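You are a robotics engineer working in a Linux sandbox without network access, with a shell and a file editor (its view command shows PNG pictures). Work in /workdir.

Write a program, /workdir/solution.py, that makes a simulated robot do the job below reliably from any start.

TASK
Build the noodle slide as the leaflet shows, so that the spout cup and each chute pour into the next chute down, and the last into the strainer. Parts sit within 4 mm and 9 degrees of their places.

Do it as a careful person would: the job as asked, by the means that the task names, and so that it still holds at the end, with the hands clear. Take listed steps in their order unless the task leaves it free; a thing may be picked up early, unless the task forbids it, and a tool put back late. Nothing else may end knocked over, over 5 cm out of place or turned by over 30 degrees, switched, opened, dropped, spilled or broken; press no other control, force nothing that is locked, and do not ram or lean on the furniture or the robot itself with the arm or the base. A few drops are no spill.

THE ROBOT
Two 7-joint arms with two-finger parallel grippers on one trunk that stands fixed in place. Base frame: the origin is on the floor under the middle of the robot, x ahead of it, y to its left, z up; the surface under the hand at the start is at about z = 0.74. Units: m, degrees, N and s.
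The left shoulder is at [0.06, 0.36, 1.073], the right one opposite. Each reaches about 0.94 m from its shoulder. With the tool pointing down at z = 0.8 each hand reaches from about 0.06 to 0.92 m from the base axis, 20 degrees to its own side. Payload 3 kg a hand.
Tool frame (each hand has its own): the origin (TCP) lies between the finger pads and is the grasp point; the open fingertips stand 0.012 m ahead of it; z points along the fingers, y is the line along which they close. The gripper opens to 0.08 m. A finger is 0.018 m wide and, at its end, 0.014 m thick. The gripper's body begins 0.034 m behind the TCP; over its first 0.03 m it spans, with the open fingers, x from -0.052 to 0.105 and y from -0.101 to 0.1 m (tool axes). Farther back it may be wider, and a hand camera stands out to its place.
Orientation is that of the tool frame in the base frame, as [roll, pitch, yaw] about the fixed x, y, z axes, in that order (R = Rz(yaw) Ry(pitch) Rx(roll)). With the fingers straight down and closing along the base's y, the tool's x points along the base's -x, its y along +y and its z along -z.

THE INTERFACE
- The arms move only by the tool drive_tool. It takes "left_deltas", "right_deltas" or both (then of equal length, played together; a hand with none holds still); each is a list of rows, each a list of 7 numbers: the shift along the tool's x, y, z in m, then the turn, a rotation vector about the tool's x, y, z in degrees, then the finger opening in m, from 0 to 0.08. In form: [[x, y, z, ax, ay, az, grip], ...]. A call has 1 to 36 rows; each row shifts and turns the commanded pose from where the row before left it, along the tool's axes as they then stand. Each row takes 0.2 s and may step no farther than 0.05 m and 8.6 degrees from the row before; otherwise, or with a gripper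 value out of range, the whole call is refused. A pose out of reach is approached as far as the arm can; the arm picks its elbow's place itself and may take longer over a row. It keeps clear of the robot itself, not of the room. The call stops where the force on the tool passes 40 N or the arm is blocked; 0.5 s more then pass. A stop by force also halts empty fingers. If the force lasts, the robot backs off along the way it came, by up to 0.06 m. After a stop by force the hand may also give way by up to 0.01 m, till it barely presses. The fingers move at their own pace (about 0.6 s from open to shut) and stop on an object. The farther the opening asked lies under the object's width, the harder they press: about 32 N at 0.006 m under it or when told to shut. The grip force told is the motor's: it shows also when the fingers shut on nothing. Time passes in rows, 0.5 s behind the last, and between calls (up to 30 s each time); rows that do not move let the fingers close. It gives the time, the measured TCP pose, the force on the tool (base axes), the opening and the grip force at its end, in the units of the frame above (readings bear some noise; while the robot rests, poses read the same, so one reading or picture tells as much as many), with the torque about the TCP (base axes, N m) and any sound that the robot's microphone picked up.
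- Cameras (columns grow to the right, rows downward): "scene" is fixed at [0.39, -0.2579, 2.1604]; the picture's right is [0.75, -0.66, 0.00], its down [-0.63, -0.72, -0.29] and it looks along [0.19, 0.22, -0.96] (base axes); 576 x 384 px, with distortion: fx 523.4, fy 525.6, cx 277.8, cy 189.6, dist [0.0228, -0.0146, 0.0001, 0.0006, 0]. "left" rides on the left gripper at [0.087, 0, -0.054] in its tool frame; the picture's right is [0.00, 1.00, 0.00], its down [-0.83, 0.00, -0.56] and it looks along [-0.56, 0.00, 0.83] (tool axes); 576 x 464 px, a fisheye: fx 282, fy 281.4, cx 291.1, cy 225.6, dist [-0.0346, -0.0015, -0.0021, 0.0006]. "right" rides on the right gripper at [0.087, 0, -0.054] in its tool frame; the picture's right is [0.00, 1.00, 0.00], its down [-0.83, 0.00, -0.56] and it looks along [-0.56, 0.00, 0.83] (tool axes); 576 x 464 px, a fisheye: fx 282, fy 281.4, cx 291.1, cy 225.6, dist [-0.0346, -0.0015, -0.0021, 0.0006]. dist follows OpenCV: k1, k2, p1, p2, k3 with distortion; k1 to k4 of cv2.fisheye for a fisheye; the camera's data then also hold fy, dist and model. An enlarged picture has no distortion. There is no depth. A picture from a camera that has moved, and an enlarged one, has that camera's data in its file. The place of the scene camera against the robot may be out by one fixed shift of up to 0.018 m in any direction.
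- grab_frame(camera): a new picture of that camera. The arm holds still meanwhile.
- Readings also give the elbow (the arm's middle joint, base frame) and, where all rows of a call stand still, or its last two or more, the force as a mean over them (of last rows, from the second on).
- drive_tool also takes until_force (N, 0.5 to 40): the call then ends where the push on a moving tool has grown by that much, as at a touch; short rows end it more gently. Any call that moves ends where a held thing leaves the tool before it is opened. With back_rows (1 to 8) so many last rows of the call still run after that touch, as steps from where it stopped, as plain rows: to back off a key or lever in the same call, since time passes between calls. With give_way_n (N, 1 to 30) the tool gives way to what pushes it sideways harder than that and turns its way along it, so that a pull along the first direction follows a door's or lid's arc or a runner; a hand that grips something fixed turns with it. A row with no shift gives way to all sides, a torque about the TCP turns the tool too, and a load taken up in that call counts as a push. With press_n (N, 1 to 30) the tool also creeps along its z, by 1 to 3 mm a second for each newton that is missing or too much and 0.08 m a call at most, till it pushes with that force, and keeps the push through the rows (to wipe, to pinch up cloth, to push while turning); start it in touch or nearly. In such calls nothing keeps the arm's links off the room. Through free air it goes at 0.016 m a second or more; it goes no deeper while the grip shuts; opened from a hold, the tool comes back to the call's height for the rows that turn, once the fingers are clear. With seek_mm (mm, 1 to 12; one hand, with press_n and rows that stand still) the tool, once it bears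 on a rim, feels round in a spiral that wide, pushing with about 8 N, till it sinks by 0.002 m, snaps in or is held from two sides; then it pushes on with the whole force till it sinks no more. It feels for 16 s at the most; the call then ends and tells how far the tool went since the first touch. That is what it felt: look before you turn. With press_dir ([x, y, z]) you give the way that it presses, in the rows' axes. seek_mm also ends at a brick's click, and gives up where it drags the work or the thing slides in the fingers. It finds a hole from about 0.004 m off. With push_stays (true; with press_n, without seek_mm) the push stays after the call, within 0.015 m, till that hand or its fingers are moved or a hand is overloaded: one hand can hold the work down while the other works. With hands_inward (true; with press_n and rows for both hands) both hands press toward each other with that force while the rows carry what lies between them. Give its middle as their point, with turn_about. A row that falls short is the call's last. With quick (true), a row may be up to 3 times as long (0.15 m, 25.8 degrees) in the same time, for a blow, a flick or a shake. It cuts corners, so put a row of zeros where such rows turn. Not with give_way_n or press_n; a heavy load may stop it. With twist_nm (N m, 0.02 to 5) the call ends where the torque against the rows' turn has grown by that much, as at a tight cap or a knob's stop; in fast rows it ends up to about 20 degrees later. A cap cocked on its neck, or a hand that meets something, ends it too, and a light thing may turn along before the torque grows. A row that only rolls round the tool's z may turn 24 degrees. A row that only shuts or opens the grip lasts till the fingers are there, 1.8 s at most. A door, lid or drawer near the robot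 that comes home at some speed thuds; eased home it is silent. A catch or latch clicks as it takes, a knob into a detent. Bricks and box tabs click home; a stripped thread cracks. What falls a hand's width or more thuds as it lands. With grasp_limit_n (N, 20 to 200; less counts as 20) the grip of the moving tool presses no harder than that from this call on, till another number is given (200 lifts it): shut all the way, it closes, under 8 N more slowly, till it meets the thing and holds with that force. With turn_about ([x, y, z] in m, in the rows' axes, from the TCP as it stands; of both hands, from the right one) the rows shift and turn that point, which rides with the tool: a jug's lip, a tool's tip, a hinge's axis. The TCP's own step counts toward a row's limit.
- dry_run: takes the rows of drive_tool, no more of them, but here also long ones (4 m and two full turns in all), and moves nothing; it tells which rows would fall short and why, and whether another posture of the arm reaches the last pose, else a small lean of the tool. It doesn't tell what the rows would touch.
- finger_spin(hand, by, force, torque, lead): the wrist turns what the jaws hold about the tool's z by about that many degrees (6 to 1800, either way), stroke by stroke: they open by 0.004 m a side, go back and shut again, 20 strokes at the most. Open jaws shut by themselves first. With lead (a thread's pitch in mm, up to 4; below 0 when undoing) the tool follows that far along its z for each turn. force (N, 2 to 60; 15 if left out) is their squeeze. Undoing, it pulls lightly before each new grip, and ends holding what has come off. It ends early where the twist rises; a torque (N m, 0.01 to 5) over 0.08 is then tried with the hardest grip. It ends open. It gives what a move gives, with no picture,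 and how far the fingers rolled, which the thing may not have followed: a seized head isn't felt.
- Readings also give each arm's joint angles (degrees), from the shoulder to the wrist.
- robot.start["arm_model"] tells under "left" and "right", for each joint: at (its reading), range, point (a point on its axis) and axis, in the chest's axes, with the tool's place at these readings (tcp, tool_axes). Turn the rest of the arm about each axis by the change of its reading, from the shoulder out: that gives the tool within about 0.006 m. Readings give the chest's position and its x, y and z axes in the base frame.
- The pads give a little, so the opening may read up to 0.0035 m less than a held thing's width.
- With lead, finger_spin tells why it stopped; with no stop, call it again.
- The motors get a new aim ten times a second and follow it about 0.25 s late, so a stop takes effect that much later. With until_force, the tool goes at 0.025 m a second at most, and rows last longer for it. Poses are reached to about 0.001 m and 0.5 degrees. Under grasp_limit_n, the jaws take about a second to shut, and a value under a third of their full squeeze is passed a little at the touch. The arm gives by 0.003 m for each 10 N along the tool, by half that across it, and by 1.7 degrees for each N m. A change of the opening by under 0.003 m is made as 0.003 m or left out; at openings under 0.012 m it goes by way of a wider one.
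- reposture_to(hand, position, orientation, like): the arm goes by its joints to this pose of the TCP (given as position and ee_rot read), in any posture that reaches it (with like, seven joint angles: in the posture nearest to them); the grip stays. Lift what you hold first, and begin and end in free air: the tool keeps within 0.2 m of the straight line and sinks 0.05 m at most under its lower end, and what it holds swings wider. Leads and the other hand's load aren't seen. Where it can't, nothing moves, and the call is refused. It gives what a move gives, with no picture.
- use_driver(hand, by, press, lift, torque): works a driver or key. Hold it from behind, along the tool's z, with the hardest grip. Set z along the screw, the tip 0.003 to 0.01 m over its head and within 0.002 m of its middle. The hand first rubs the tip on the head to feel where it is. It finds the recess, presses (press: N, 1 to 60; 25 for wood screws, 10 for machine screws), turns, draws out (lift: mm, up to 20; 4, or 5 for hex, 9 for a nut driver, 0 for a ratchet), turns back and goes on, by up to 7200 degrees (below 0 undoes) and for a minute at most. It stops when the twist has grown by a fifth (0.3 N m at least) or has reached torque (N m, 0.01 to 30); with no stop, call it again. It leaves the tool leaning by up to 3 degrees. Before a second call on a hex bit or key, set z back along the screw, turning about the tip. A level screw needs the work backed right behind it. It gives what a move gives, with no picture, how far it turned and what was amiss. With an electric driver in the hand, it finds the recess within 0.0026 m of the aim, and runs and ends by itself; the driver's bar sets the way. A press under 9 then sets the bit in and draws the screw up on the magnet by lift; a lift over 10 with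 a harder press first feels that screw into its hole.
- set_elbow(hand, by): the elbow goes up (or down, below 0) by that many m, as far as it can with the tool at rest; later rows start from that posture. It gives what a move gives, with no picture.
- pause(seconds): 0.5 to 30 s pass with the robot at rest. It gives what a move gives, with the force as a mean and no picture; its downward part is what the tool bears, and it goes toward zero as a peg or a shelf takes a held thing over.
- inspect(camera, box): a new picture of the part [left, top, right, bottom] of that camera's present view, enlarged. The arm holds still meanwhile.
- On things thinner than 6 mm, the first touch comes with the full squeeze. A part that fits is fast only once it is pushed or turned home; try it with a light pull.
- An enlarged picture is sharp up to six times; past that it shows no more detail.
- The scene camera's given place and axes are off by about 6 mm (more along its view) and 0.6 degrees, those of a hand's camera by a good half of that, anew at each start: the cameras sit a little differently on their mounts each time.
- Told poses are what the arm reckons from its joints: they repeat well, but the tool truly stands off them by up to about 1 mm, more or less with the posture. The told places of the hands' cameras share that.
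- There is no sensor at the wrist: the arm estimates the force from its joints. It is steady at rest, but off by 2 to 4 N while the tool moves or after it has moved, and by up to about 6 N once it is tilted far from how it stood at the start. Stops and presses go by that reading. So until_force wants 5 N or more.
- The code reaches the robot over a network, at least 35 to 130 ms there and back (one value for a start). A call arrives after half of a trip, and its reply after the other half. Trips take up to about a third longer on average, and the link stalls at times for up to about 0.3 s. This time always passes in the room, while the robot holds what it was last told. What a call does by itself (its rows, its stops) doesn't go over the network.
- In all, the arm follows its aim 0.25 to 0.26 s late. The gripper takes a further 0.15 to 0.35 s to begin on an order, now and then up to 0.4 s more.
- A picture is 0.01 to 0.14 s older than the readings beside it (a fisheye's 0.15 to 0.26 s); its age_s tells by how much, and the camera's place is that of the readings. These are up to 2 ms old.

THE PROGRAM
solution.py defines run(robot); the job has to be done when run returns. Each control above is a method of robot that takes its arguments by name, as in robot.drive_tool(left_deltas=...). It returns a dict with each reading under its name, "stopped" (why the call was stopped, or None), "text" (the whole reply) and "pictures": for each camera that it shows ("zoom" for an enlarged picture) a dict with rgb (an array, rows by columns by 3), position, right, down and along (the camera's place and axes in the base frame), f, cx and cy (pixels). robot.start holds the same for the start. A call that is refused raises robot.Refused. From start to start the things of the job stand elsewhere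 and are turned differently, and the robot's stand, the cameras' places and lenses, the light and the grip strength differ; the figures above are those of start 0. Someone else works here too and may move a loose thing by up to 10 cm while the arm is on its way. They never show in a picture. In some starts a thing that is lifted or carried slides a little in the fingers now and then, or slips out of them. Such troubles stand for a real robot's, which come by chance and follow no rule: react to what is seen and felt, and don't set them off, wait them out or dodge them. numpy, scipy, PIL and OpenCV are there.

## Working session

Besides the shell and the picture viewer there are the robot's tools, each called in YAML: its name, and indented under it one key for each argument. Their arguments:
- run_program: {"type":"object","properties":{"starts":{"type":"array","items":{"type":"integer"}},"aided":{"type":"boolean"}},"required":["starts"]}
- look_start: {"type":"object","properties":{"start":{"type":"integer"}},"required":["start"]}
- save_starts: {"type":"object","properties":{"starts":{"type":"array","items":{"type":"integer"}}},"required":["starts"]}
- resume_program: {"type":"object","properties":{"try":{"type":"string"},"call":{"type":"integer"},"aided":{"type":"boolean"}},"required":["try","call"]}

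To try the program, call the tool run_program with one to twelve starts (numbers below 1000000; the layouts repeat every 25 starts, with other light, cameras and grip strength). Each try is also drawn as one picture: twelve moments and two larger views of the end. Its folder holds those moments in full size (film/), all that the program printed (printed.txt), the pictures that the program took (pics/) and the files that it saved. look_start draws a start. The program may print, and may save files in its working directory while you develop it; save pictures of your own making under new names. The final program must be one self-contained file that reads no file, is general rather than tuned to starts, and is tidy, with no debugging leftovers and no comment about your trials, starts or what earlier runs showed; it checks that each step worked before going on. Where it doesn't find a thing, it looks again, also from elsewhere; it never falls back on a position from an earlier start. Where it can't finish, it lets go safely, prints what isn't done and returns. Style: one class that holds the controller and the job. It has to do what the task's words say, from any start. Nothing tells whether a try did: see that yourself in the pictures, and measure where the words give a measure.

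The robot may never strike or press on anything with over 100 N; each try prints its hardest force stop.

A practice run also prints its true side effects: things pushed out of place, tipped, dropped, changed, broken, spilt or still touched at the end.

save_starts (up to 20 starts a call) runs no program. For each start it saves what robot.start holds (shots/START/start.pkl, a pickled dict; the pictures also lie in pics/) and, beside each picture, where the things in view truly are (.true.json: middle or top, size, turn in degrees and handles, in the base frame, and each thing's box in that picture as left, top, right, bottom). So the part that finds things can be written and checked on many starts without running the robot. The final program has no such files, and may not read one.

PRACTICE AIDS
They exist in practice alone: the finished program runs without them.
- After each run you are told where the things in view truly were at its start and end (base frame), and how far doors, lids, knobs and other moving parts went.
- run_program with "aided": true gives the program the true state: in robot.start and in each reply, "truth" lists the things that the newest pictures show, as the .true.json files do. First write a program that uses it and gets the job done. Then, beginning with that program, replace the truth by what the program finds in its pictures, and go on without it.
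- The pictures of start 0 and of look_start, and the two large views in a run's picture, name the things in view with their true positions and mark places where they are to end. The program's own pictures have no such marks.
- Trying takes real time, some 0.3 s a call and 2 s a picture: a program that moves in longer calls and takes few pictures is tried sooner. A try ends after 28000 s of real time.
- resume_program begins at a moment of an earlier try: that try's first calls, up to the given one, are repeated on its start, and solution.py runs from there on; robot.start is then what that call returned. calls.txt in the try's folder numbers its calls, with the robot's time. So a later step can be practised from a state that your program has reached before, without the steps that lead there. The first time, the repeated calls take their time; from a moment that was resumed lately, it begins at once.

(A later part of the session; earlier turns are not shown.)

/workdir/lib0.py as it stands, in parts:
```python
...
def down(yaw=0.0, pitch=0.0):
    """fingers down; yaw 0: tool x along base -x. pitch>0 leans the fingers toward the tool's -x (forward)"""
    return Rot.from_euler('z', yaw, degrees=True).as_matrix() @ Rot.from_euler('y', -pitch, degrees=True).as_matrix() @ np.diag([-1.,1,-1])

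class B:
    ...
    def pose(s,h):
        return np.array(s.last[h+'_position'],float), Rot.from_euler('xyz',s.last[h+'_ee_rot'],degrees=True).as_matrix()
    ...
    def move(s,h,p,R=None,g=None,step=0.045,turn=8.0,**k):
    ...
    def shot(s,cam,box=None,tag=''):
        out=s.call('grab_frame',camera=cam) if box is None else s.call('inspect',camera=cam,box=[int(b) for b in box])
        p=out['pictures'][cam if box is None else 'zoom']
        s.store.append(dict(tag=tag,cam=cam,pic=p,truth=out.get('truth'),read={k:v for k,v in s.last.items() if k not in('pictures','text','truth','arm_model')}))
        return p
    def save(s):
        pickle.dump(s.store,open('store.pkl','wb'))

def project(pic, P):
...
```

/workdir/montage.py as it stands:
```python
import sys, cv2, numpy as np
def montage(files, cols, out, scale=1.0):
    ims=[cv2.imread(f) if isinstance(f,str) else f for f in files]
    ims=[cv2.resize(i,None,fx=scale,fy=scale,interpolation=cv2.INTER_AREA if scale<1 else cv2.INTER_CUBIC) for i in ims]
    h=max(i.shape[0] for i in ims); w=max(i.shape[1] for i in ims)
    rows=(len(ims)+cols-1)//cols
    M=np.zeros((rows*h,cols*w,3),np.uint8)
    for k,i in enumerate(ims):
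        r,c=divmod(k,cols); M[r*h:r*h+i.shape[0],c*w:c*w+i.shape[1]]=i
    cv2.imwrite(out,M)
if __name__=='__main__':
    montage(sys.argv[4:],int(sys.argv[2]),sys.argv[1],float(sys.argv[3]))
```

run_program:
  starts: [0]
  aided: true

```text
start 0: the program ran to its end; ended at 7 s after 16 calls; force stops 0; side effects: none; picture: runs/004_start0/film.png
truly, at the start (base frame, m): noodle basin middle [0.765, 0.031, 0.756], turned -92.0 degrees; shortest pillar middle [0.724, 0.476, 0.769], turned 2.0 degrees; short pillar middle [0.668, 0.473, 0.793], turned 2.0 degrees; tall pillar middle [0.612, 0.471, 0.818], turned 2.0 degrees; tallest pillar middle [0.556, 0.468, 0.836], turned 2.0 degrees; bamboo chute middle [0.648, 0.251, 0.77], turned 2.0 degrees; bamboo chute middle [0.644, 0.327, 0.77], turned 2.0 degrees; bamboo chute middle [0.641, 0.403, 0.77], turned 2.0 degrees; spout cup middle [0.802, -0.202, 0.775], turned -128.0 degrees; spout cup lid middle [0.684, -0.308, 0.756], turned 176.0 degrees; water pump middle [0.804, -0.319, 0.771], turned 115.0 degrees; noodle strainer middle [0.69, -0.225, 0.764], turned -180.0 degrees; relish dish middle [0.568, -0.222, 0.757], turned 70.0 degrees; relish dish middle [0.577, -0.347, 0.757], turned 42.0 degrees; blue tray middle [0.695, -0.27, 0.747], turned -90.0 degrees; cream tray middle [0.645, 0.357, 0.747], turned 2.0 degrees
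truly, at the end (base frame, m): noodle basin middle [0.765, 0.031, 0.756], turned -92.0 degrees; shortest pillar middle [0.724, 0.476, 0.769], turned 2.0 degrees; short pillar middle [0.668, 0.473, 0.793], turned 2.0 degrees; tall pillar middle [0.612, 0.471, 0.818], turned 2.0 degrees; tallest pillar middle [0.556, 0.468, 0.836], turned 2.0 degrees; bamboo chute middle [0.648, 0.251, 0.77], turned 2.0 degrees; bamboo chute middle [0.644, 0.327, 0.77], turned 2.0 degrees; bamboo chute middle [0.641, 0.403, 0.77], turned 2.0 degrees; spout cup middle [0.802, -0.202, 0.775], turned -128.0 degrees; spout cup lid middle [0.684, -0.308, 0.756], turned 176.0 degrees; water pump middle [0.804, -0.319, 0.771], turned 115.0 degrees; noodle strainer middle [0.69, -0.225, 0.764], turned -180.0 degrees; relish dish middle [0.568, -0.222, 0.757], turned 70.0 degrees; relish dish middle [0.577, -0.347, 0.757], turned 42.0 degrees; noodle slide leaflet middle [1.075, 0.091, 0.873], turned -89.0 degrees; cream tray middle [0.645, 0.357, 0.747], turned 2.0 degrees
left -> [0.5  0.35 1.1 ] err mm [-0.3  0.5  0.8] ang 0.1 F [-1.4, -2.2, -2.3] w 0.08 j [1.0, -19.9, 0.2, 135.4, 0.2, 64.6, 1.1]
right -> [0.72 0.   1.05] err mm [ 0.5 -0.3 -0.2] ang 0.41 F [-1.6, -3.4, 0.2] w 0.08 j [28.1, 27.2, 2.7, 90.5, -20.5, 42.3, 43.5]
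right -> [0.84 0.06 1.06] err mm [-4.2 -0.4  0. ] ang 0.36 F [-0.4, -3.2, 0.3] w 0.08 j [30.9, 66.1, 1.0, 25.4, -18.9, 61.6, 35.9]
[313.16941459 201.65827471]
```

```bash
cd /workdir; cat > showstore.py <<'E'
import sys,pickle,cv2,numpy as np
from montage import montage
st=pickle.load(open(sys.argv[1]+'/store.pkl','rb'))
cols=int(sys.argv[2]); sc=float(sys.argv[3]); idx=eval(sys.argv[4]); rot=len(sys.argv)>5
ims=[np.ascontiguousarray(st[i]['pic']['rgb'][...,::-1]) for i in idx]
if rot: ims=[i[::-1,::-1].copy() for i in ims]
montage(ims,cols,'v/a.png',sc)
E
python3 showstore.py runs/004_start0 4 0.85 "range(12,0,-1)" r
```

```text
(no output)
```

View /workdir/v/a.png

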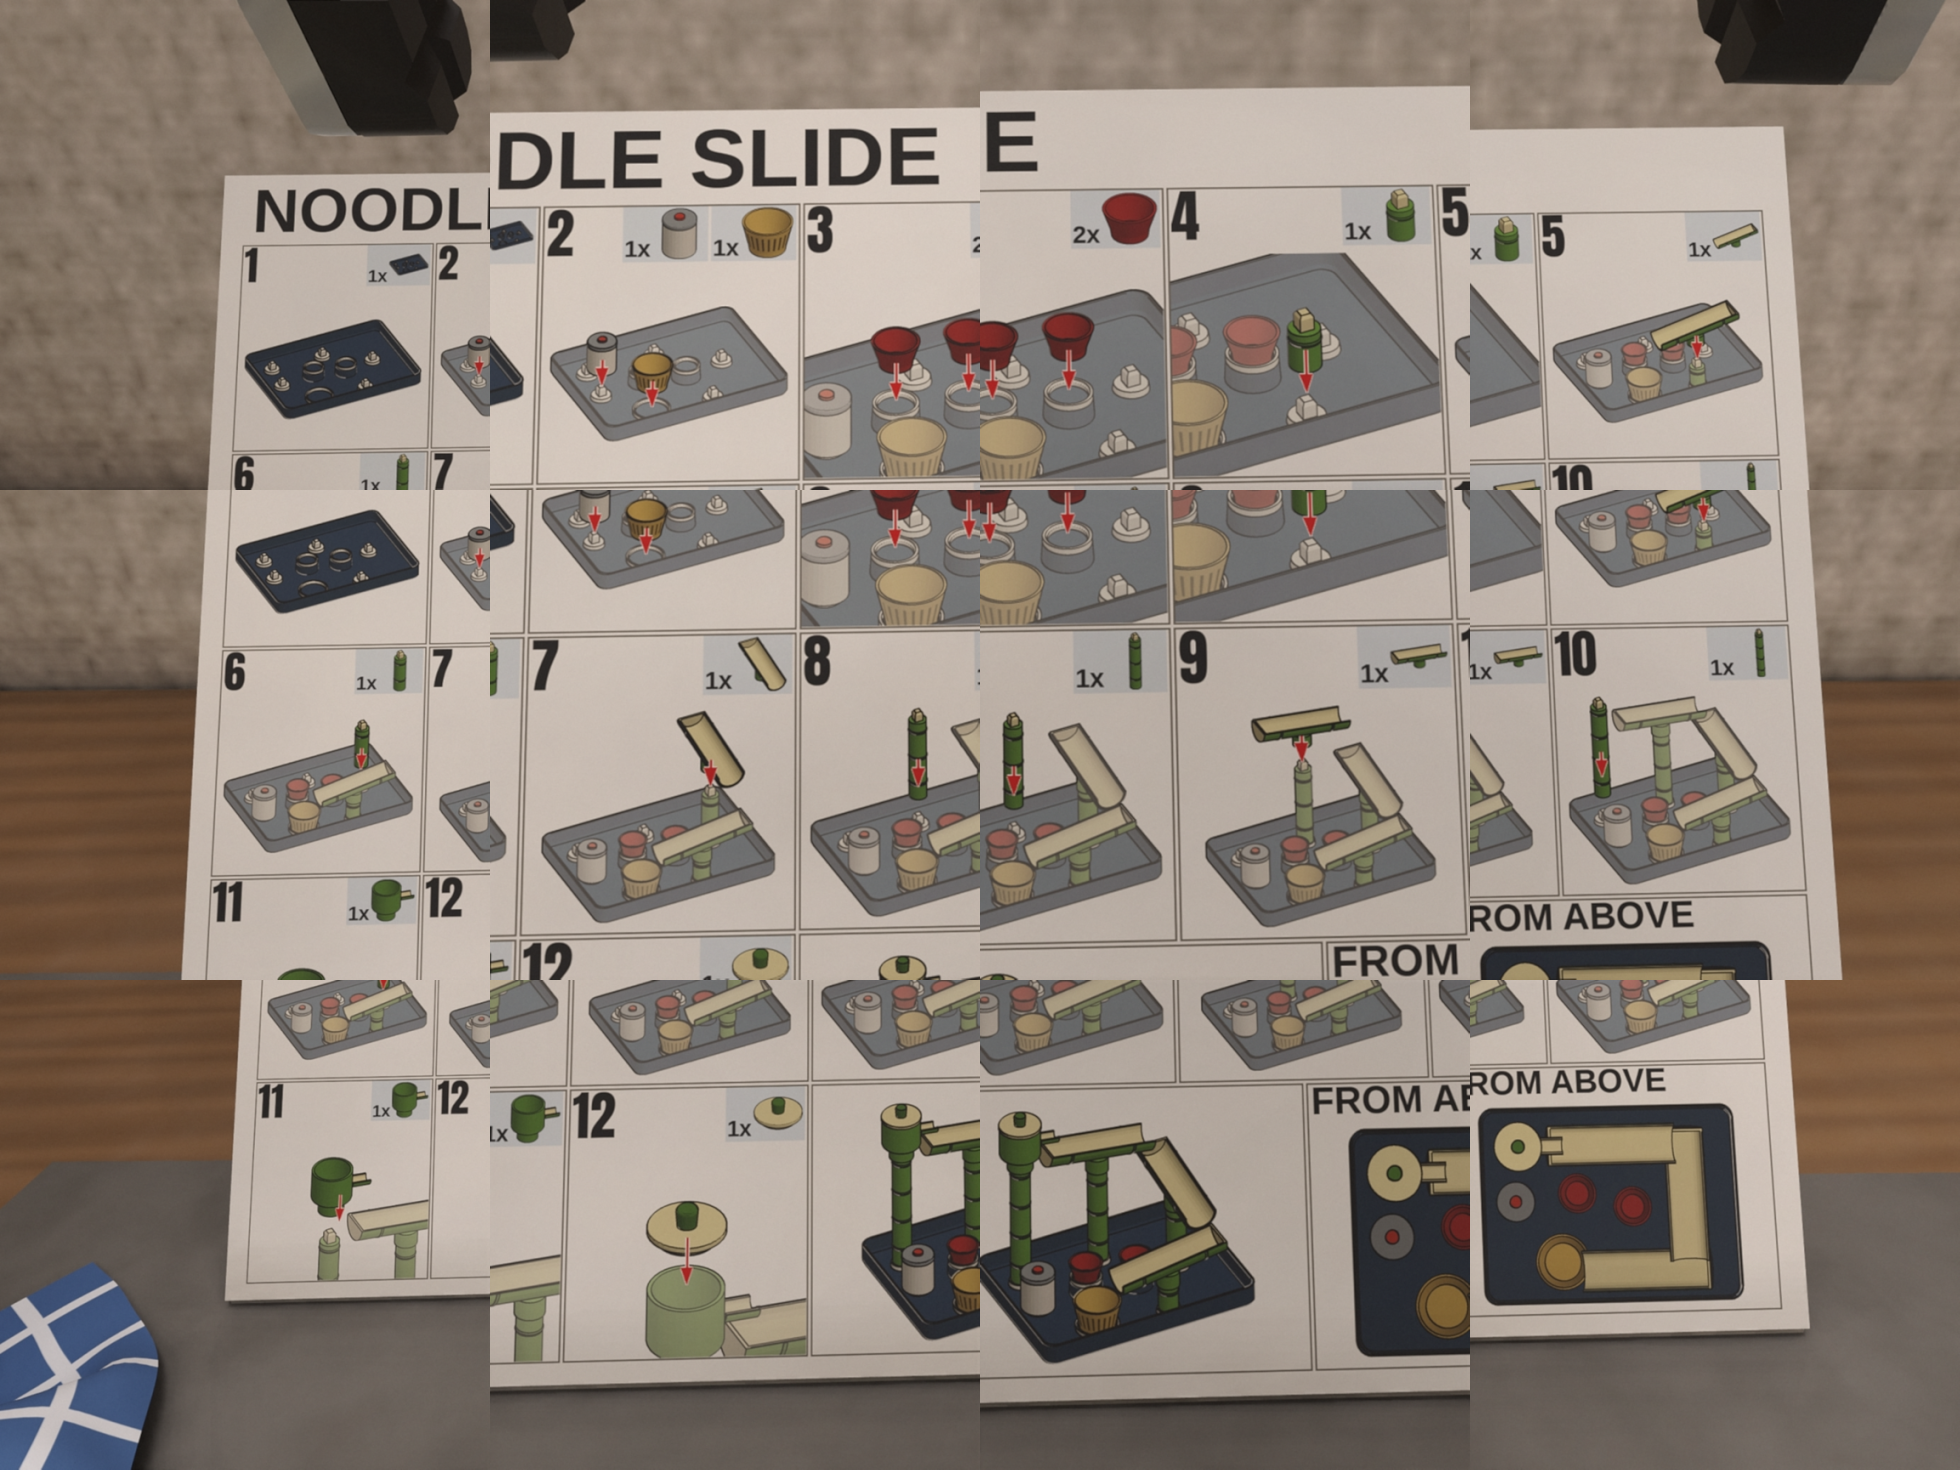

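```bash
cd /workdir; cat lib0.py > solution.py; cat >> solution.py <<'E'

def run(robot):
    b=B(robot)
    T={}
    for t in robot.start['truth']: T.setdefault(t['name'],[]).append(t)
    def zoom(h,P,w=100,tag=''):
        p=b.store[b.full]['pic']
        u,v=project(p,P)[0]
        b.shot(h,[u-w/2,v-w/2,u+w/2,v+w/2],tag)
    def full(h):
        b.shot(h); b.full=len(b.store)-1
    b.move('left',[0.5,0.35,1.1],down(0))
    b.move('right',[0.55,-0.27,1.0],down(0))
    b.move('right',[0.55,-0.27,0.87],down(0,30))
    full('right')
    for n in ('spout cup','spout cup lid','water pump','noodle strainer'):
        zoom('right',T[n][0]['centre'],96,n)
    zoom('right',T['relish dish'][0]['centre'],110,'dish')
    b.move('right',[0.55,-0.27,1.0],down(0))
    b.move('right',[0.72,0.03,0.92],down(0))
    full('right')
    zoom('right',[0.765,0.031,0.745],330,'basin')
    b.move('right',[0.62,0.03,0.84],down(0,35))
    full('right')
    zoom('right',[0.765,0.10,0.755],130,'basin')
    zoom('right',[0.765,-0.04,0.755],130,'basin')
    b.move('right',[0.55,-0.27,1.0],down(0))
    b.move('left',[0.64,0.05,1.05],down(90,0))
    b.move('left',[0.64,0.17,0.88],down(90,30))
    full('left')
    zoom('left',T['bamboo chute'][0]['centre'],260,'chute')
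    zoom('left',[0.64,0.47,0.83],180,'pillars')
    p=b.shot('scene')
    u,v=project(p,b.pose('left')[0]+[0,0,0.05])[0]
    b.shot('scene',[u-60,v-60,u+60,v+60])
    b.save()
E
```

```text
(no output)
```

run_program:
  starts: [0]
  aided: true

```text
start 0: the program ran to its end; ended at 26 s after 25 calls; force stops 0; side effects: none; picture: runs/005_start0/film.png
truly, at the start (base frame, m): noodle basin middle [0.765, 0.031, 0.756], turned -92.0 degrees; shortest pillar middle [0.724, 0.476, 0.769], turned 2.0 degrees; short pillar middle [0.668, 0.473, 0.793], turned 2.0 degrees; tall pillar middle [0.612, 0.471, 0.818], turned 2.0 degrees; tallest pillar middle [0.556, 0.468, 0.836], turned 2.0 degrees; bamboo chute middle [0.648, 0.251, 0.77], turned 2.0 degrees; bamboo chute middle [0.644, 0.327, 0.77], turned 2.0 degrees; bamboo chute middle [0.641, 0.403, 0.77], turned 2.0 degrees; spout cup middle [0.802, -0.202, 0.775], turned -128.0 degrees; spout cup lid middle [0.684, -0.308, 0.756], turned 176.0 degrees; water pump middle [0.804, -0.319, 0.771], turned 115.0 degrees; noodle strainer middle [0.69, -0.225, 0.764], turned -180.0 degrees; relish dish middle [0.568, -0.222, 0.757], turned 70.0 degrees; relish dish middle [0.577, -0.347, 0.757], turned 42.0 degrees; blue tray middle [0.695, -0.27, 0.747], turned -90.0 degrees; cream tray middle [0.645, 0.357, 0.747], turned 2.0 degrees
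truly, at the end (base frame, m): noodle basin middle [0.765, 0.031, 0.756], turned -92.0 degrees; shortest pillar middle [0.724, 0.476, 0.769], turned 2.0 degrees; short pillar middle [0.668, 0.473, 0.793], turned 2.0 degrees; tall pillar middle [0.612, 0.471, 0.818], turned 2.0 degrees; tallest pillar middle [0.556, 0.468, 0.836], turned 2.0 degrees; bamboo chute middle [0.648, 0.251, 0.77], turned 2.0 degrees; bamboo chute middle [0.644, 0.327, 0.77], turned 2.0 degrees; bamboo chute middle [0.641, 0.403, 0.77], turned 2.0 degrees; spout cup middle [0.802, -0.202, 0.775], turned -128.0 degrees; spout cup lid middle [0.684, -0.308, 0.756], turned 176.0 degrees; water pump middle [0.804, -0.319, 0.771], turned 115.0 degrees; noodle strainer middle [0.69, -0.225, 0.764], turned -180.0 degrees; relish dish middle [0.568, -0.222, 0.757], turned 70.0 degrees; relish dish middle [0.577, -0.347, 0.757], turned 42.0 degrees; cream tray middle [0.645, 0.357, 0.747], turned 2.0 degrees; blue tray middle [0.695, -0.27, 0.747], turned -90.0 degrees
left -> [0.5  0.35 1.1 ] err mm [0.2 0.2 0.2] ang 0.14 F [-1.8, -1.8, -1.7] w 0.08 j [1.0, -19.8, 0.2, 135.3, 0.2, 64.6, 1.1]
right -> [ 0.55 -0.27  1.  ] err mm [0.6 0.9 0.3] ang 0.1 F [-0.5, -1.6, 0.8] w 0.08 j [8.1, -3.2, 2.3, 133.5, 0.2, 49.7, 10.3]
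right -> [ 0.55 -0.27  0.87] err mm [ 0.3 -2.6  0. ] ang 0.28 F [-1.4, -1.1, 0.6] w 0.08 j [69.8, 37.9, -71.9, 142.1, -72.1, -31.1, 91.1]
right -> [ 0.55 -0.27  1.  ] err mm [-1.   0.6 -0.5] ang 0.37 F [-0.3, -0.1, 0.9] w 0.08 j [31.0, -3.7, -20.3, 134.0, -2.0, 49.4, 12.0]
right -> [0.72 0.03 0.92] err mm [0.1 0.9 1.1] ang 0.37 F [0.3, -1.3, 0.8] w 0.08 j [37.8, 50.8, -11.6, 64.1, 10.2, 66.1, 26.3]
right -> [0.62 0.03 0.84] err mm [-1.   0.2 -0.9] ang 0.14 F [-1.8, -2.5, -0.4] w 0.08 j [72.9, 44.5, -38.0, 114.9, -4.4, 2.9, 53.8]
right -> [ 0.55 -0.27  1.  ] err mm [1.  0.8 1.2] ang 0.4 F [1.1, 0.0, 1.1] w 0.08 j [42.7, -4.0, -32.0, 133.8, -3.0, 49.2, 12.7]
left -> [0.64 0.05 1.05] err mm [-0.1  0.7 -0.4] ang 0.24 F [0.7, -2.3, 0.9] w 0.08 j [25.7, 20.2, 2.7, 94.3, -1.0, 65.7, 118.5]
left -> [0.64 0.17 0.88] err mm [-0.5 -1.   0.2] ang 0.2 F [-0.3, 0.8, 0.3] w 0.08 j [57.4, 37.7, -36.7, 103.9, -6.6, 57.5, 118.5]
```

look_start:
  start: 6

```text
clock: 0.0
left_position: [0.6556, 0.228, 0.9922]
left_ee_rot: [179.9, 0.0, 180.0]
left_ft_force: [0.0, 0.0, 0.0]
left_moment: [0.0, 0.0, 0.0]
left_gripper_width: 0.08
left_finger_force: 0.1
left_joint angles: [7.7, 15.2, 5.1, 110.6, -1.7, 54.3, 13.6]
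left_elbow: [0.2201, 0.3308, 1.356]
right_position: [0.5395, -0.1945, 1.0565]
right_ee_rot: [-180.0, 0.0, -180.0]
right_ft_force: [0.0, 0.0, 0.0]
right_moment: [0.0, 0.0, 0.0]
right_gripper_width: 0.08
right_finger_force: 0.0
right_joint angles: [13.5, -5.9, 5.4, 127.7, 0.7, 58.2, 18.6]
right_elbow: [0.1061, -0.341, 1.396]
chest position: [-0.0001, -0.0001, 1.073]
chest axes: [[1.0, -0.0004, 0.0], [0.0004, 1.0, 0.0], [0.0, 0.0, 1.0]]
pictures: runs/006_start6/pics/000_scene.png, runs/006_start6/pics/000_right.png, runs/006_start6/pics/000_left.png
```

```bash
cd /workdir; python3 showstore.py runs/005_start0 3 1 "range(0,6)" r; cp v/a.png v/b.png;  python3 showstore.py runs/005_start0 3 1 "[7,9,10,12,13,15]" r
```

```text
(no output)
```

View /workdir/v/b.png

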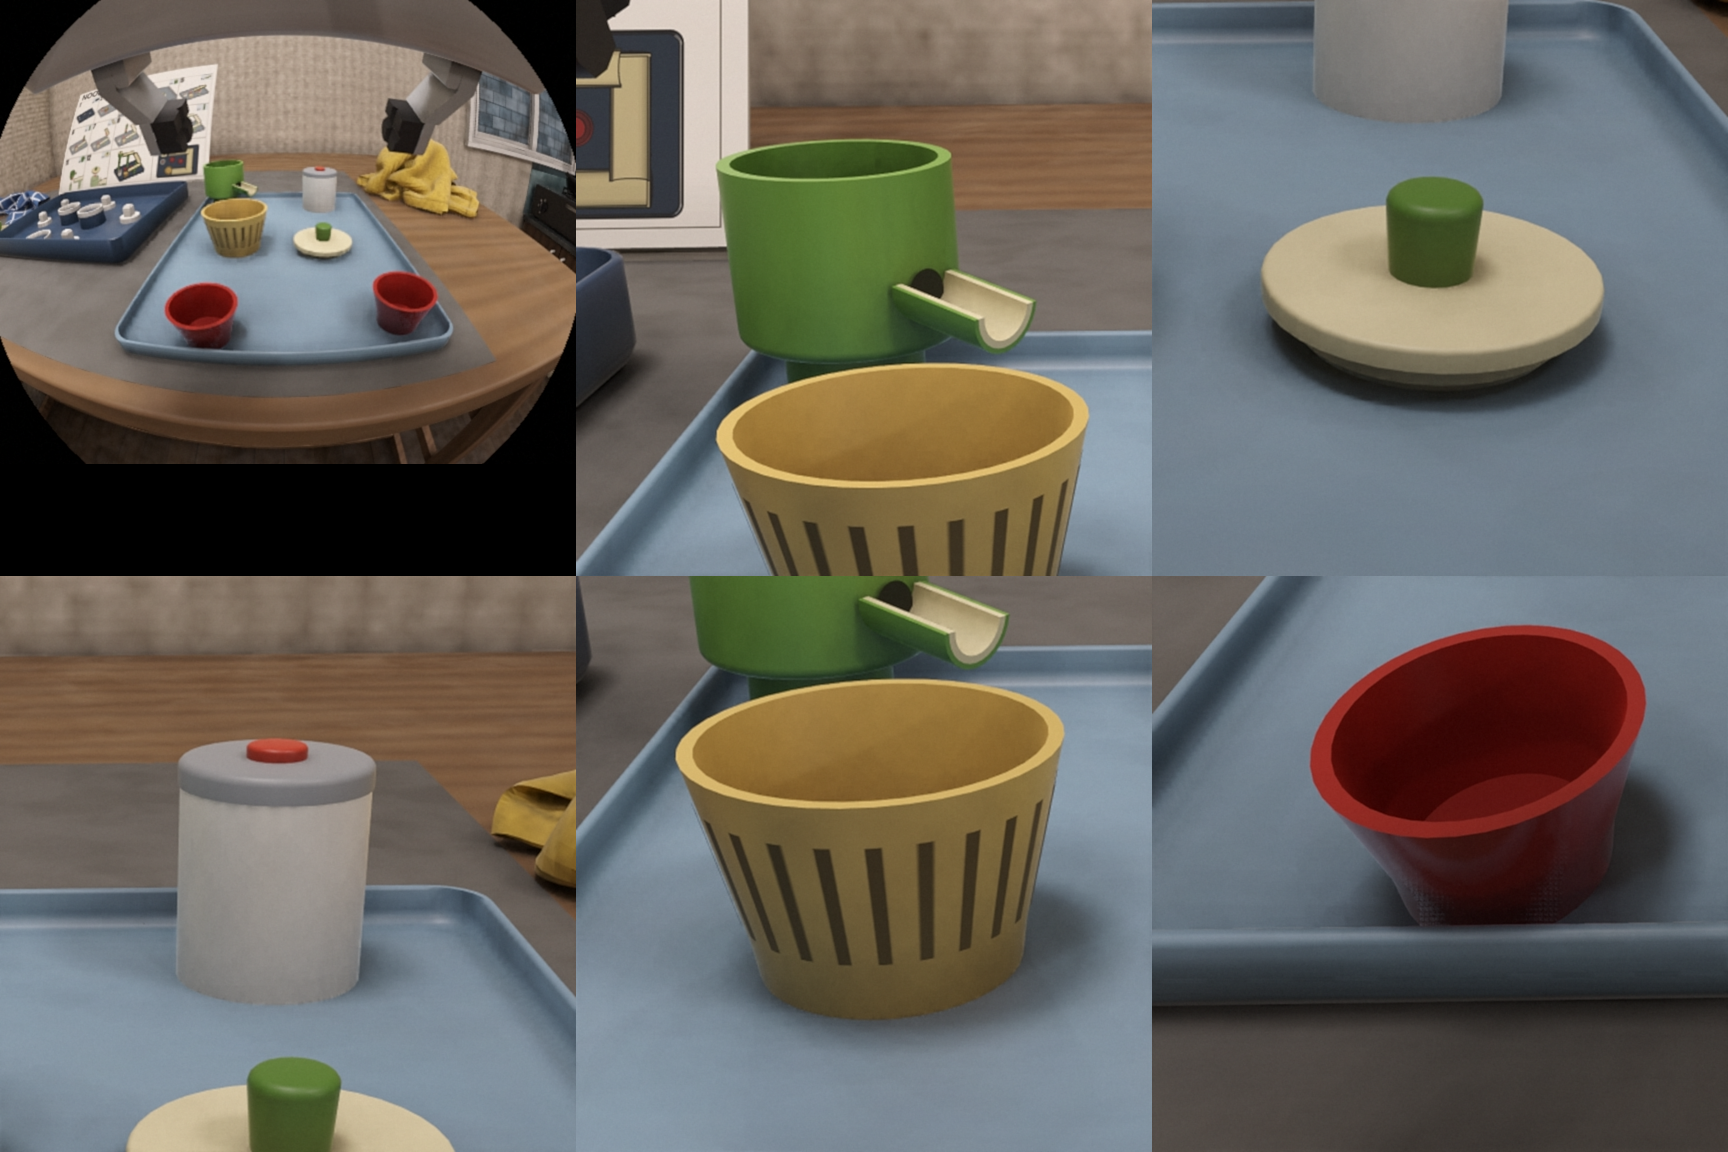

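View /workdir/v/a.png

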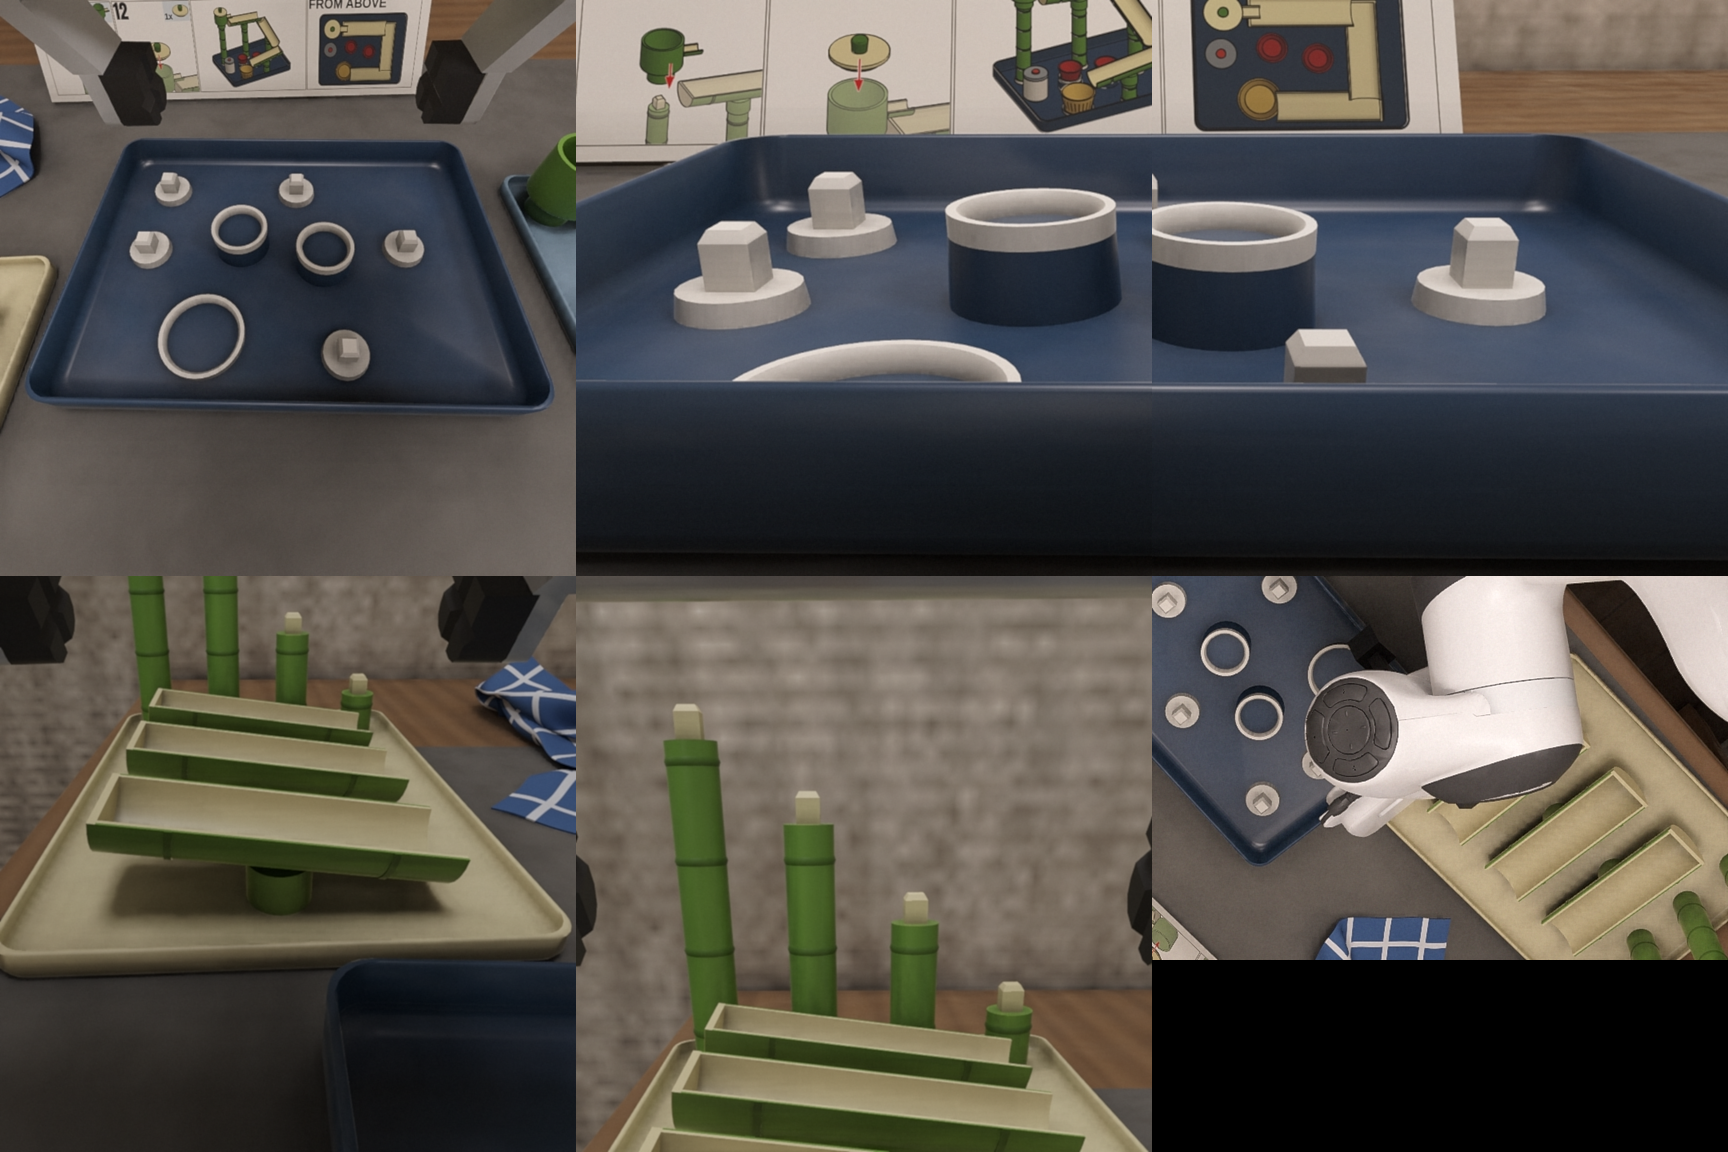

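View /workdir/runs/006_start6/pics/000_scene.png

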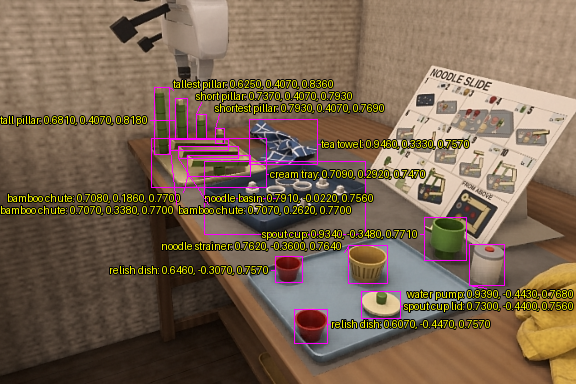

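```bash
cd /workdir; cat > truths.py <<'E'
import json,pickle
def truth(s):
    out=[]
    for c in ('scene','right','left'):
        for x in json.load(open(f'shots/{s}/pics/000_{c}.true.json'))['things']:
            if not any(y['name']==x['name'] and y['centre']==x['centre'] for y in out): out.append(x)
    return out
if __name__=='__main__':
  for s in range(25):
    t=truth(s)
    f=lambda n:' '.join('(%.2f,%.2f,%d)'%(x['centre'][0],x['centre'][1],x['yaw']) for x in t if x['name']==n)
    print(s,'B',f('noodle basin'),'cup',f('spout cup'),'lid',f('spout cup lid'),'pump',f('water pump'),'str',f('noodle strainer'),'dish',f('relish dish'))
    print('    P',f('shortest pillar'),f('short pillar'),f('tall pillar'),f('tallest pillar'),'C',f('bamboo chute'),'leaf',f('noodle slide leaflet'))
  names={}
  for s in range(25):
    for x in truth(s): names.setdefault(x['name'],set()).add((tuple(x['size']),x['tilt']) if 'size' in x else None)
  for k,v in names.items(): print(k,list(v)[:4])
  print([x for x in truth(6) if 'leaf' in x['name'] or 'towel' in x['name']])
E
python3 truths.py
```

```text
0 B (0.77,0.03,-92) cup (0.80,-0.20,-128) lid (0.68,-0.31,176) pump (0.80,-0.32,115) str (0.69,-0.23,-180) dish (0.57,-0.22,70) (0.58,-0.35,42)
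    P (0.72,0.48,2) (0.67,0.47,2) (0.61,0.47,2) (0.56,0.47,2) C (0.65,0.25,2) (0.64,0.33,2) (0.64,0.40,2) leaf 
1 B (0.76,0.06,-91) cup (0.88,-0.24,-5) lid (0.71,-0.26,152) pump (0.79,-0.25,161) str (0.69,-0.15,-126) dish (0.59,-0.14,-159) (0.62,-0.26,-34)
    P (0.75,0.53,-5) (0.69,0.54,-5) (0.64,0.54,-5) (0.58,0.55,-5) C (0.64,0.32,-5) (0.65,0.40,-5) (0.66,0.47,-5) leaf 
2 B (0.77,0.01,-87) cup (0.82,-0.22,-52) lid (0.73,-0.33,91) pump (0.82,-0.34,-56) str (0.65,-0.21,-27) dish (0.57,-0.23,93) (0.62,-0.32,-177)
    P (0.73,0.47,3) (0.67,0.47,3) (0.62,0.47,3) (0.56,0.47,3) C (0.65,0.25,3) (0.65,0.32,3) (0.65,0.40,3) leaf 
3 B (0.83,-0.00,-10) cup (0.85,-0.24,54) lid (0.74,-0.32,177) pump (0.81,-0.35,150) str (0.74,-0.25,79) dish (0.65,-0.24,122) (0.66,-0.31,107)
    P (0.79,0.47,0) (0.73,0.47,0) (0.68,0.47,0) (0.62,0.47,0) C (0.70,0.24,0) (0.70,0.32,0) (0.70,0.40,0) leaf 
4 B (0.74,-0.07,-87) cup (0.80,-0.32,167) lid (0.66,-0.45,-96) pump (0.77,-0.45,103) str (0.67,-0.29,113) dish (0.59,-0.33,180) (0.59,-0.41,180)
    P (0.74,0.36,0) (0.68,0.36,0) (0.63,0.36,0) (0.57,0.36,0) C (0.65,0.14,0) (0.65,0.22,0) (0.65,0.30,0) leaf 
5 B (0.74,-0.11,-94) cup (0.83,-0.37,-33) lid (0.69,-0.47,180) pump (0.77,-0.49,-156) str (0.72,-0.40,-90) dish (0.63,-0.40,-15) (0.59,-0.47,180)
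    P (0.74,0.33,0) (0.69,0.33,0) (0.63,0.33,0) (0.57,0.33,0) C (0.66,0.11,0) (0.66,0.18,0) (0.69,0.27,5) leaf 
6 B (0.79,-0.02,-167) cup (0.93,-0.35,84) lid (0.73,-0.44,-179) pump (0.94,-0.44,55) str (0.76,-0.36,-98) dish (0.65,-0.31,10) (0.61,-0.45,-59)
    P (0.79,0.41,0) (0.74,0.41,0) (0.68,0.41,0) (0.62,0.41,0) C (0.71,0.19,0) (0.71,0.26,0) (0.71,0.34,0) leaf 
7 B (0.75,0.07,-87) cup (0.89,-0.21,69) lid (0.69,-0.28,-180) pump (0.76,-0.19,-180) str (0.68,-0.20,-106) dish (0.57,-0.18,-24) (0.59,-0.24,-93)
    P (0.74,0.52,0) (0.68,0.52,0) (0.63,0.52,0) (0.57,0.52,0) C (0.65,0.29,0) (0.65,0.37,0) (0.65,0.45,0) leaf 
8 B (0.77,-0.03,-83) cup (0.87,-0.34,-130) lid (0.68,-0.39,-34) pump (0.77,-0.36,-120) str (0.74,-0.27,-162) dish (0.59,-0.27,-180) (0.60,-0.38,5)
    P (0.75,0.42,-5) (0.69,0.42,-5) (0.64,0.43,-5) (0.58,0.43,-5) C (0.64,0.21,-5) (0.65,0.28,-5) (0.66,0.36,-5) leaf 
9 B (0.75,0.01,-91) cup (0.90,-0.27,-55) lid (0.72,-0.31,-96) pump (0.89,-0.36,-91) str (0.76,-0.22,27) dish (0.58,-0.20,131) (0.59,-0.35,81)
    P (0.74,0.47,0) (0.68,0.47,0) (0.63,0.47,0) (0.57,0.47,0) C (0.63,0.25,-1) (0.65,0.32,0) (0.65,0.40,0) leaf 
10 B (0.80,-0.13,178) cup (0.85,-0.42,142) lid (0.73,-0.46,164) pump (0.93,-0.51,-4) str (0.73,-0.37,-101) dish (0.62,-0.40,-170) (0.66,-0.48,76)
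    P (0.79,0.33,1) (0.73,0.33,1) (0.68,0.33,1) (0.62,0.33,1) C (0.71,0.11,1) (0.70,0.18,1) (0.70,0.26,1) leaf 
11 B (0.79,-0.08,-90) cup (0.93,-0.30,64) lid (0.74,-0.42,180) pump (0.92,-0.46,128) str (0.76,-0.31,35) dish (0.65,-0.36,52) (0.64,-0.45,-117)
    P (0.80,0.36,-3) (0.74,0.36,-3) (0.69,0.37,-3) (0.63,0.37,-3) C (0.67,0.15,-5) (0.70,0.22,-3) (0.71,0.30,-3) leaf 
12 B (0.75,0.08,-94) cup (0.80,-0.18,58) lid (0.70,-0.29,-176) pump (0.80,-0.28,85) str (0.68,-0.16,-12) dish (0.60,-0.20,-176) (0.60,-0.31,-139)
    P (0.73,0.54,3) (0.67,0.53,3) (0.62,0.53,3) (0.56,0.53,3) C (0.66,0.31,3) (0.65,0.39,3) (0.65,0.46,3) leaf 
13 B (0.74,-0.12,-93) cup (0.81,-0.37,-165) lid (0.66,-0.49,-69) pump (0.89,-0.51,-61) str (0.69,-0.38,180) dish (0.59,-0.40,73) (0.61,-0.33,-2)
    P (0.72,0.33,0) (0.67,0.33,0) (0.61,0.33,0) (0.55,0.33,0) C (0.59,0.12,-178) (0.64,0.18,0) (0.64,0.26,0) leaf 
14 B (0.83,-0.04,-94) cup (0.84,-0.27,-90) lid (0.72,-0.40,-74) pump (0.83,-0.37,172) str (0.72,-0.28,-92) dish (0.65,-0.28,180) (0.65,-0.36,180)
    P (0.79,0.42,-2) (0.73,0.42,-2) (0.67,0.43,-2) (0.62,0.43,-2) C (0.69,0.20,-2) (0.69,0.28,-2) (0.70,0.36,-2) leaf 
15 B (0.78,0.04,-171) cup (0.88,-0.23,85) lid (0.62,-0.35,165) pump (0.81,-0.35,35) str (0.72,-0.25,-160) dish (0.59,-0.20,28) (0.61,-0.28,90)
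    P (0.72,0.48,1) (0.67,0.48,1) (0.61,0.48,1) (0.56,0.48,1) C (0.59,0.27,-1) (0.64,0.34,1) (0.58,0.40,-178) leaf 
16 B (0.76,0.00,-84) cup (0.87,-0.27,-55) lid (0.58,-0.40,97) pump (0.77,-0.38,114) str (0.70,-0.24,59) dish (0.61,-0.24,20) (0.57,-0.31,-93)
    P (0.73,0.45,1) (0.67,0.45,1) (0.61,0.45,1) (0.56,0.45,1) C (0.65,0.23,1) (0.64,0.31,1) (0.64,0.38,1) leaf 
17 B (0.78,0.03,-99) cup (0.89,-0.23,-90) lid (0.69,-0.33,179) pump (0.81,-0.35,-122) str (0.73,-0.20,64) dish (0.58,-0.19,-61) (0.59,-0.32,179)
    P (0.74,0.48,-2) (0.69,0.48,-2) (0.63,0.48,-2) (0.58,0.49,-2) C (0.61,0.27,-1) (0.65,0.34,-2) (0.62,0.41,-10) leaf 
18 B (0.81,0.03,167) cup (0.94,-0.25,113) lid (0.76,-0.38,30) pump (0.81,-0.27,70) str (0.74,-0.28,180) dish (0.62,-0.25,-58) (0.66,-0.39,49)
    P (0.78,0.46,-1) (0.73,0.46,-1) (0.67,0.46,-1) (0.62,0.46,-1) C (0.69,0.24,-1) (0.69,0.31,-1) (0.70,0.39,-1) leaf 
19 B (0.76,-0.06,172) cup (0.81,-0.31,105) lid (0.73,-0.41,-92) pump (0.82,-0.40,61) str (0.71,-0.31,77) dish (0.62,-0.29,-71) (0.65,-0.39,113)
    P (0.72,0.41,0) (0.67,0.41,0) (0.61,0.41,0) (0.55,0.41,0) C (0.64,0.19,0) (0.64,0.27,0) (0.67,0.34,-178) leaf 
20 B (0.79,-0.07,-94) cup (0.93,-0.29,-24) lid (0.74,-0.42,180) pump (0.81,-0.42,-61) str (0.80,-0.30,70) dish (0.65,-0.37,-35) (0.62,-0.45,-97)
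    P (0.78,0.38,2) (0.73,0.38,2) (0.67,0.38,2) (0.62,0.37,2) C (0.71,0.16,2) (0.65,0.23,-170) (0.71,0.32,175) leaf 
21 B (0.81,0.02,-92) cup (0.91,-0.20,107) lid (0.74,-0.33,180) pump (0.86,-0.35,137) str (0.77,-0.24,-121) dish (0.67,-0.18,109) (0.65,-0.32,180)
    P (0.79,0.47,0) (0.73,0.47,0) (0.68,0.47,0) (0.62,0.47,0) C (0.70,0.24,0) (0.66,0.32,1) (0.68,0.40,-171) leaf 
22 B (0.76,-0.12,-91) cup (0.82,-0.35,-41) lid (0.70,-0.44,-93) pump (0.82,-0.45,19) str (0.71,-0.37,176) dish (0.62,-0.32,121) (0.58,-0.48,-76)
    P (0.73,0.32,1) (0.68,0.32,1) (0.62,0.32,1) (0.56,0.32,1) C (0.65,0.10,1) (0.65,0.17,1) (0.67,0.24,-179) leaf 
23 B (0.78,-0.06,166) cup (0.86,-0.28,-141) lid (0.71,-0.41,87) pump (0.81,-0.41,-33) str (0.72,-0.30,45) dish (0.56,-0.30,148) (0.62,-0.43,168)
    P (0.74,0.39,-4) (0.69,0.40,-4) (0.63,0.40,-4) (0.58,0.41,-4) C (0.64,0.18,-4) (0.65,0.25,-4) (0.65,0.33,-4) leaf 
24 B (0.79,0.04,-88) cup (0.79,-0.20,-90) lid (0.70,-0.28,179) pump (0.78,-0.31,70) str (0.71,-0.20,4) dish (0.59,-0.19,65) (0.59,-0.30,-180)
    P (0.74,0.48,1) (0.69,0.48,1) (0.63,0.48,1) (0.58,0.48,1) C (0.61,0.26,-2) (0.66,0.34,1) (0.60,0.41,-2) leaf 
noodle basin [((0.3, 0.22, 0.032), 0)]
shortest pillar [((0.026, 0.026, 0.05), 0)]
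short pillar [((0.026, 0.026, 0.099), 0)]
tall pillar [((0.026, 0.026, 0.148), 0)]
tallest pillar [((0.026, 0.026, 0.185), 0)]
bamboo chute [((0.152, 0.046, 0.053), 0)]
spout cup [((0.079, 0.054, 0.062), 0)]
spout cup lid [((0.056, 0.056, 0.025), 0)]
water pump [((0.045, 0.045, 0.055), 0)]
noodle strainer [((0.062, 0.062, 0.041), 0)]
relish dish [((0.044, 0.042, 0.027), 0)]
blue tray [((0.22, 0.3, 0.014), 0)]
cream tray [((0.23, 0.3, 0.014), 0)]
tea towel [None]
[{'name': 'tea towel', 'centre': [0.946, 0.333, 0.757], 'corners': [[0.985, 0.199, 0.754], [0.984, 0.461, 0.741], [0.912, 0.459, 0.751], [0.836, 0.24, 0.741]], 'top_z': 0.801, 'own_corners': [[0.984, 0.461, 0.741], [0.956, 0.367, 0.741], [0.836, 0.24, 0.741], [1.049, 0.277, 0.741]], 'lies_open': 0.3, 'box': [249, 119, 317, 164]}]
```

```bash
cd /workdir; python3 - <<'E'
import pickle,numpy as np
from scipy.spatial.transform import Rotation as Rot
np.set_printoptions(precision=4,suppress=True,linewidth=200)
for s in (0,5,17):
  st=pickle.load(open(f'shots/{s}/start.pkl','rb'))
  for h in ('left','right'):
    m=st['arm_model'][h]
    P=np.array(m['point']);A=np.array(m['axis']);q=np.radians(m['at'])
    # go to zero
    R=np.eye(3);t=np.zeros(3);out=[]
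    for i in range(7):
        out.append((R@P[i]+t,R@A[i]))
        Ri=Rot.from_rotvec(-q[i]*A[i]).as_matrix()
        t=R@(P[i]-Ri@P[i])+t;R=R@Ri
    print(s,h,st['chest position'])
    if s==0:
      for o in out: print('  ',o)
    print('  tcp',R@np.array(m['tcp'])+t,(R@np.array(m['tool_axes']).T).T.round(3).tolist())
  print({c:(p['f'],p['fy'],p['cx'],p['cy'],p['dist'],p['rgb'].shape) for c,p in st['pictures'].items()})
  for h in ('left','right'):
    R=Rot.from_euler('xyz',st[h+'_ee_rot'],degrees=True).as_matrix(); p=st['pictures'][h]
    print(h,R.T@(p['position']-st[h+'_position']),R.T@p['along'],R.T@p['right'])
E
```

```text
0 left [-0.0001, 0.0, 1.0729]
   (array([0.06, 0.36, 0.  ]), array([ 0.,  0., -1.]))
   (array([0.06, 0.36, 0.  ]), array([0.0001, 1.    , 0.    ]))
   (array([0.06  , 0.36  , 0.3161]), array([-0., -0., -1.]))
   (array([0.1425, 0.36  , 0.316 ]), array([ 0.0001,  1.    , -0.    ]))
   (array([0.0601, 0.36  , 0.7001]), array([-0.,  0., -1.]))
   (array([0.0601, 0.36  , 0.7001]), array([ 0.0001,  1.    , -0.    ]))
   (array([-0.0279,  0.36  ,  0.807 ]), array([ 0., -0., -1.]))
  tcp [-0.028  0.36   0.907] [[1.0, -0.0, 0.0], [0.0, 1.0, -0.0], [-0.0, 0.0, 1.0]]
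0 right [-0.0001, 0.0, 1.0729]
   (array([ 0.06, -0.36,  0.  ]), array([0., 0., 1.]))
   (array([ 0.06, -0.36,  0.  ]), array([0.0001, 1.    , 0.    ]))
   (array([ 0.06 , -0.36 ,  0.316]), array([-0., -0.,  1.]))
   (array([ 0.1425, -0.36  ,  0.316 ]), array([-0.,  1., -0.]))
   (array([ 0.06  , -0.36  ,  0.7001]), array([0.0001, 0.    , 1.    ]))
   (array([ 0.06  , -0.36  ,  0.7001]), array([ 0.,  1., -0.]))
   (array([-0.028 , -0.36  ,  0.8071]), array([ 0.0001, -0.    ,  1.    ]))
  tcp [-0.028  -0.36    0.9071] [[1.0, -0.0, -0.0], [0.0, 1.0, 0.0], [0.0, -0.0, 1.0]]
{'scene': (523.4, 525.6, 277.8, 189.6, array([ 0.0228, -0.0146,  0.0001,  0.0006,  0.    ]), (384, 576, 3)), 'right': (282.0, 281.4, 291.1, 225.6, array([-0.0346, -0.0015, -0.0021,  0.0006]), (464, 576, 3)), 'left': (282.0, 281.4, 291.1, 225.6, array([-0.0346, -0.0015, -0.0021,  0.0006]), (464, 576, 3))}
left [ 0.087   0.001  -0.0534] [-0.5616 -0.0004  0.8274] [-0.0003  1.      0.0002]
right [ 0.0862 -0.0005 -0.0543] [-0.5614 -0.0011  0.8275] [-0.0013  1.      0.0005]
5 left [0.0, 0.0, 1.0729]
  tcp [-0.0281  0.36    0.9069] [[1.0, -0.0, -0.0], [0.0, 1.0, 0.0], [0.0, -0.0, 1.0]]
5 right [0.0, 0.0, 1.0729]
  tcp [-0.028  -0.3601  0.9069] [[1.0, 0.0, -0.0], [-0.0, 1.0, 0.0], [0.0, -0.0, 1.0]]
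{'scene': (523.4, 525.6, 277.8, 189.6, array([ 0.0228, -0.0146,  0.0001,  0.0006,  0.    ]), (384, 576, 3)), 'right': (282.0, 281.4, 291.1, 225.6, array([-0.0346, -0.0015, -0.0021,  0.0006]), (464, 576, 3)), 'left': (282.0, 281.4, 291.1, 225.6, array([-0.0346, -0.0015, -0.0021,  0.0006]), (464, 576, 3))}
left [ 0.086   0.0008 -0.0533] [-0.5635 -0.0008  0.8261] [0.0003 1.     0.0012]
right [ 0.0869 -0.0005 -0.0537] [-0.5638  0.0001  0.8259] [0.0017 1.     0.0011]
17 left [0.0001, 0.0, 1.073]
  tcp [-0.028  0.36   0.907] [[1.0, -0.0, 0.0], [0.0, 1.0, -0.0], [-0.0, 0.0, 1.0]]
17 right [0.0001, 0.0, 1.073]
  tcp [-0.0279 -0.36    0.9069] [[1.0, -0.0, -0.0], [0.0, 1.0, -0.0], [0.0, 0.0, 1.0]]
{'scene': (321.8, 323.2, 277.8, 189.6, array([ 0.0228, -0.0146,  0.0001,  0.0006,  0.    ]), (384, 576, 3)), 'right': (282.0, 281.4, 291.1, 225.6, array([-0.0346, -0.0015, -0.0021,  0.0006]), (464, 576, 3)), 'left': (282.0, 281.4, 291.1, 225.6, array([-0.0346, -0.0015, -0.0021,  0.0006]), (464, 576, 3))}
left [ 0.0879 -0.0002 -0.0531] [-0.5615 -0.0009  0.8275] [-0.0024  1.     -0.0005]
right [ 0.0858  0.0002 -0.0542] [-0.5618 -0.0011  0.8273] [-0.0031  1.     -0.0008]
```

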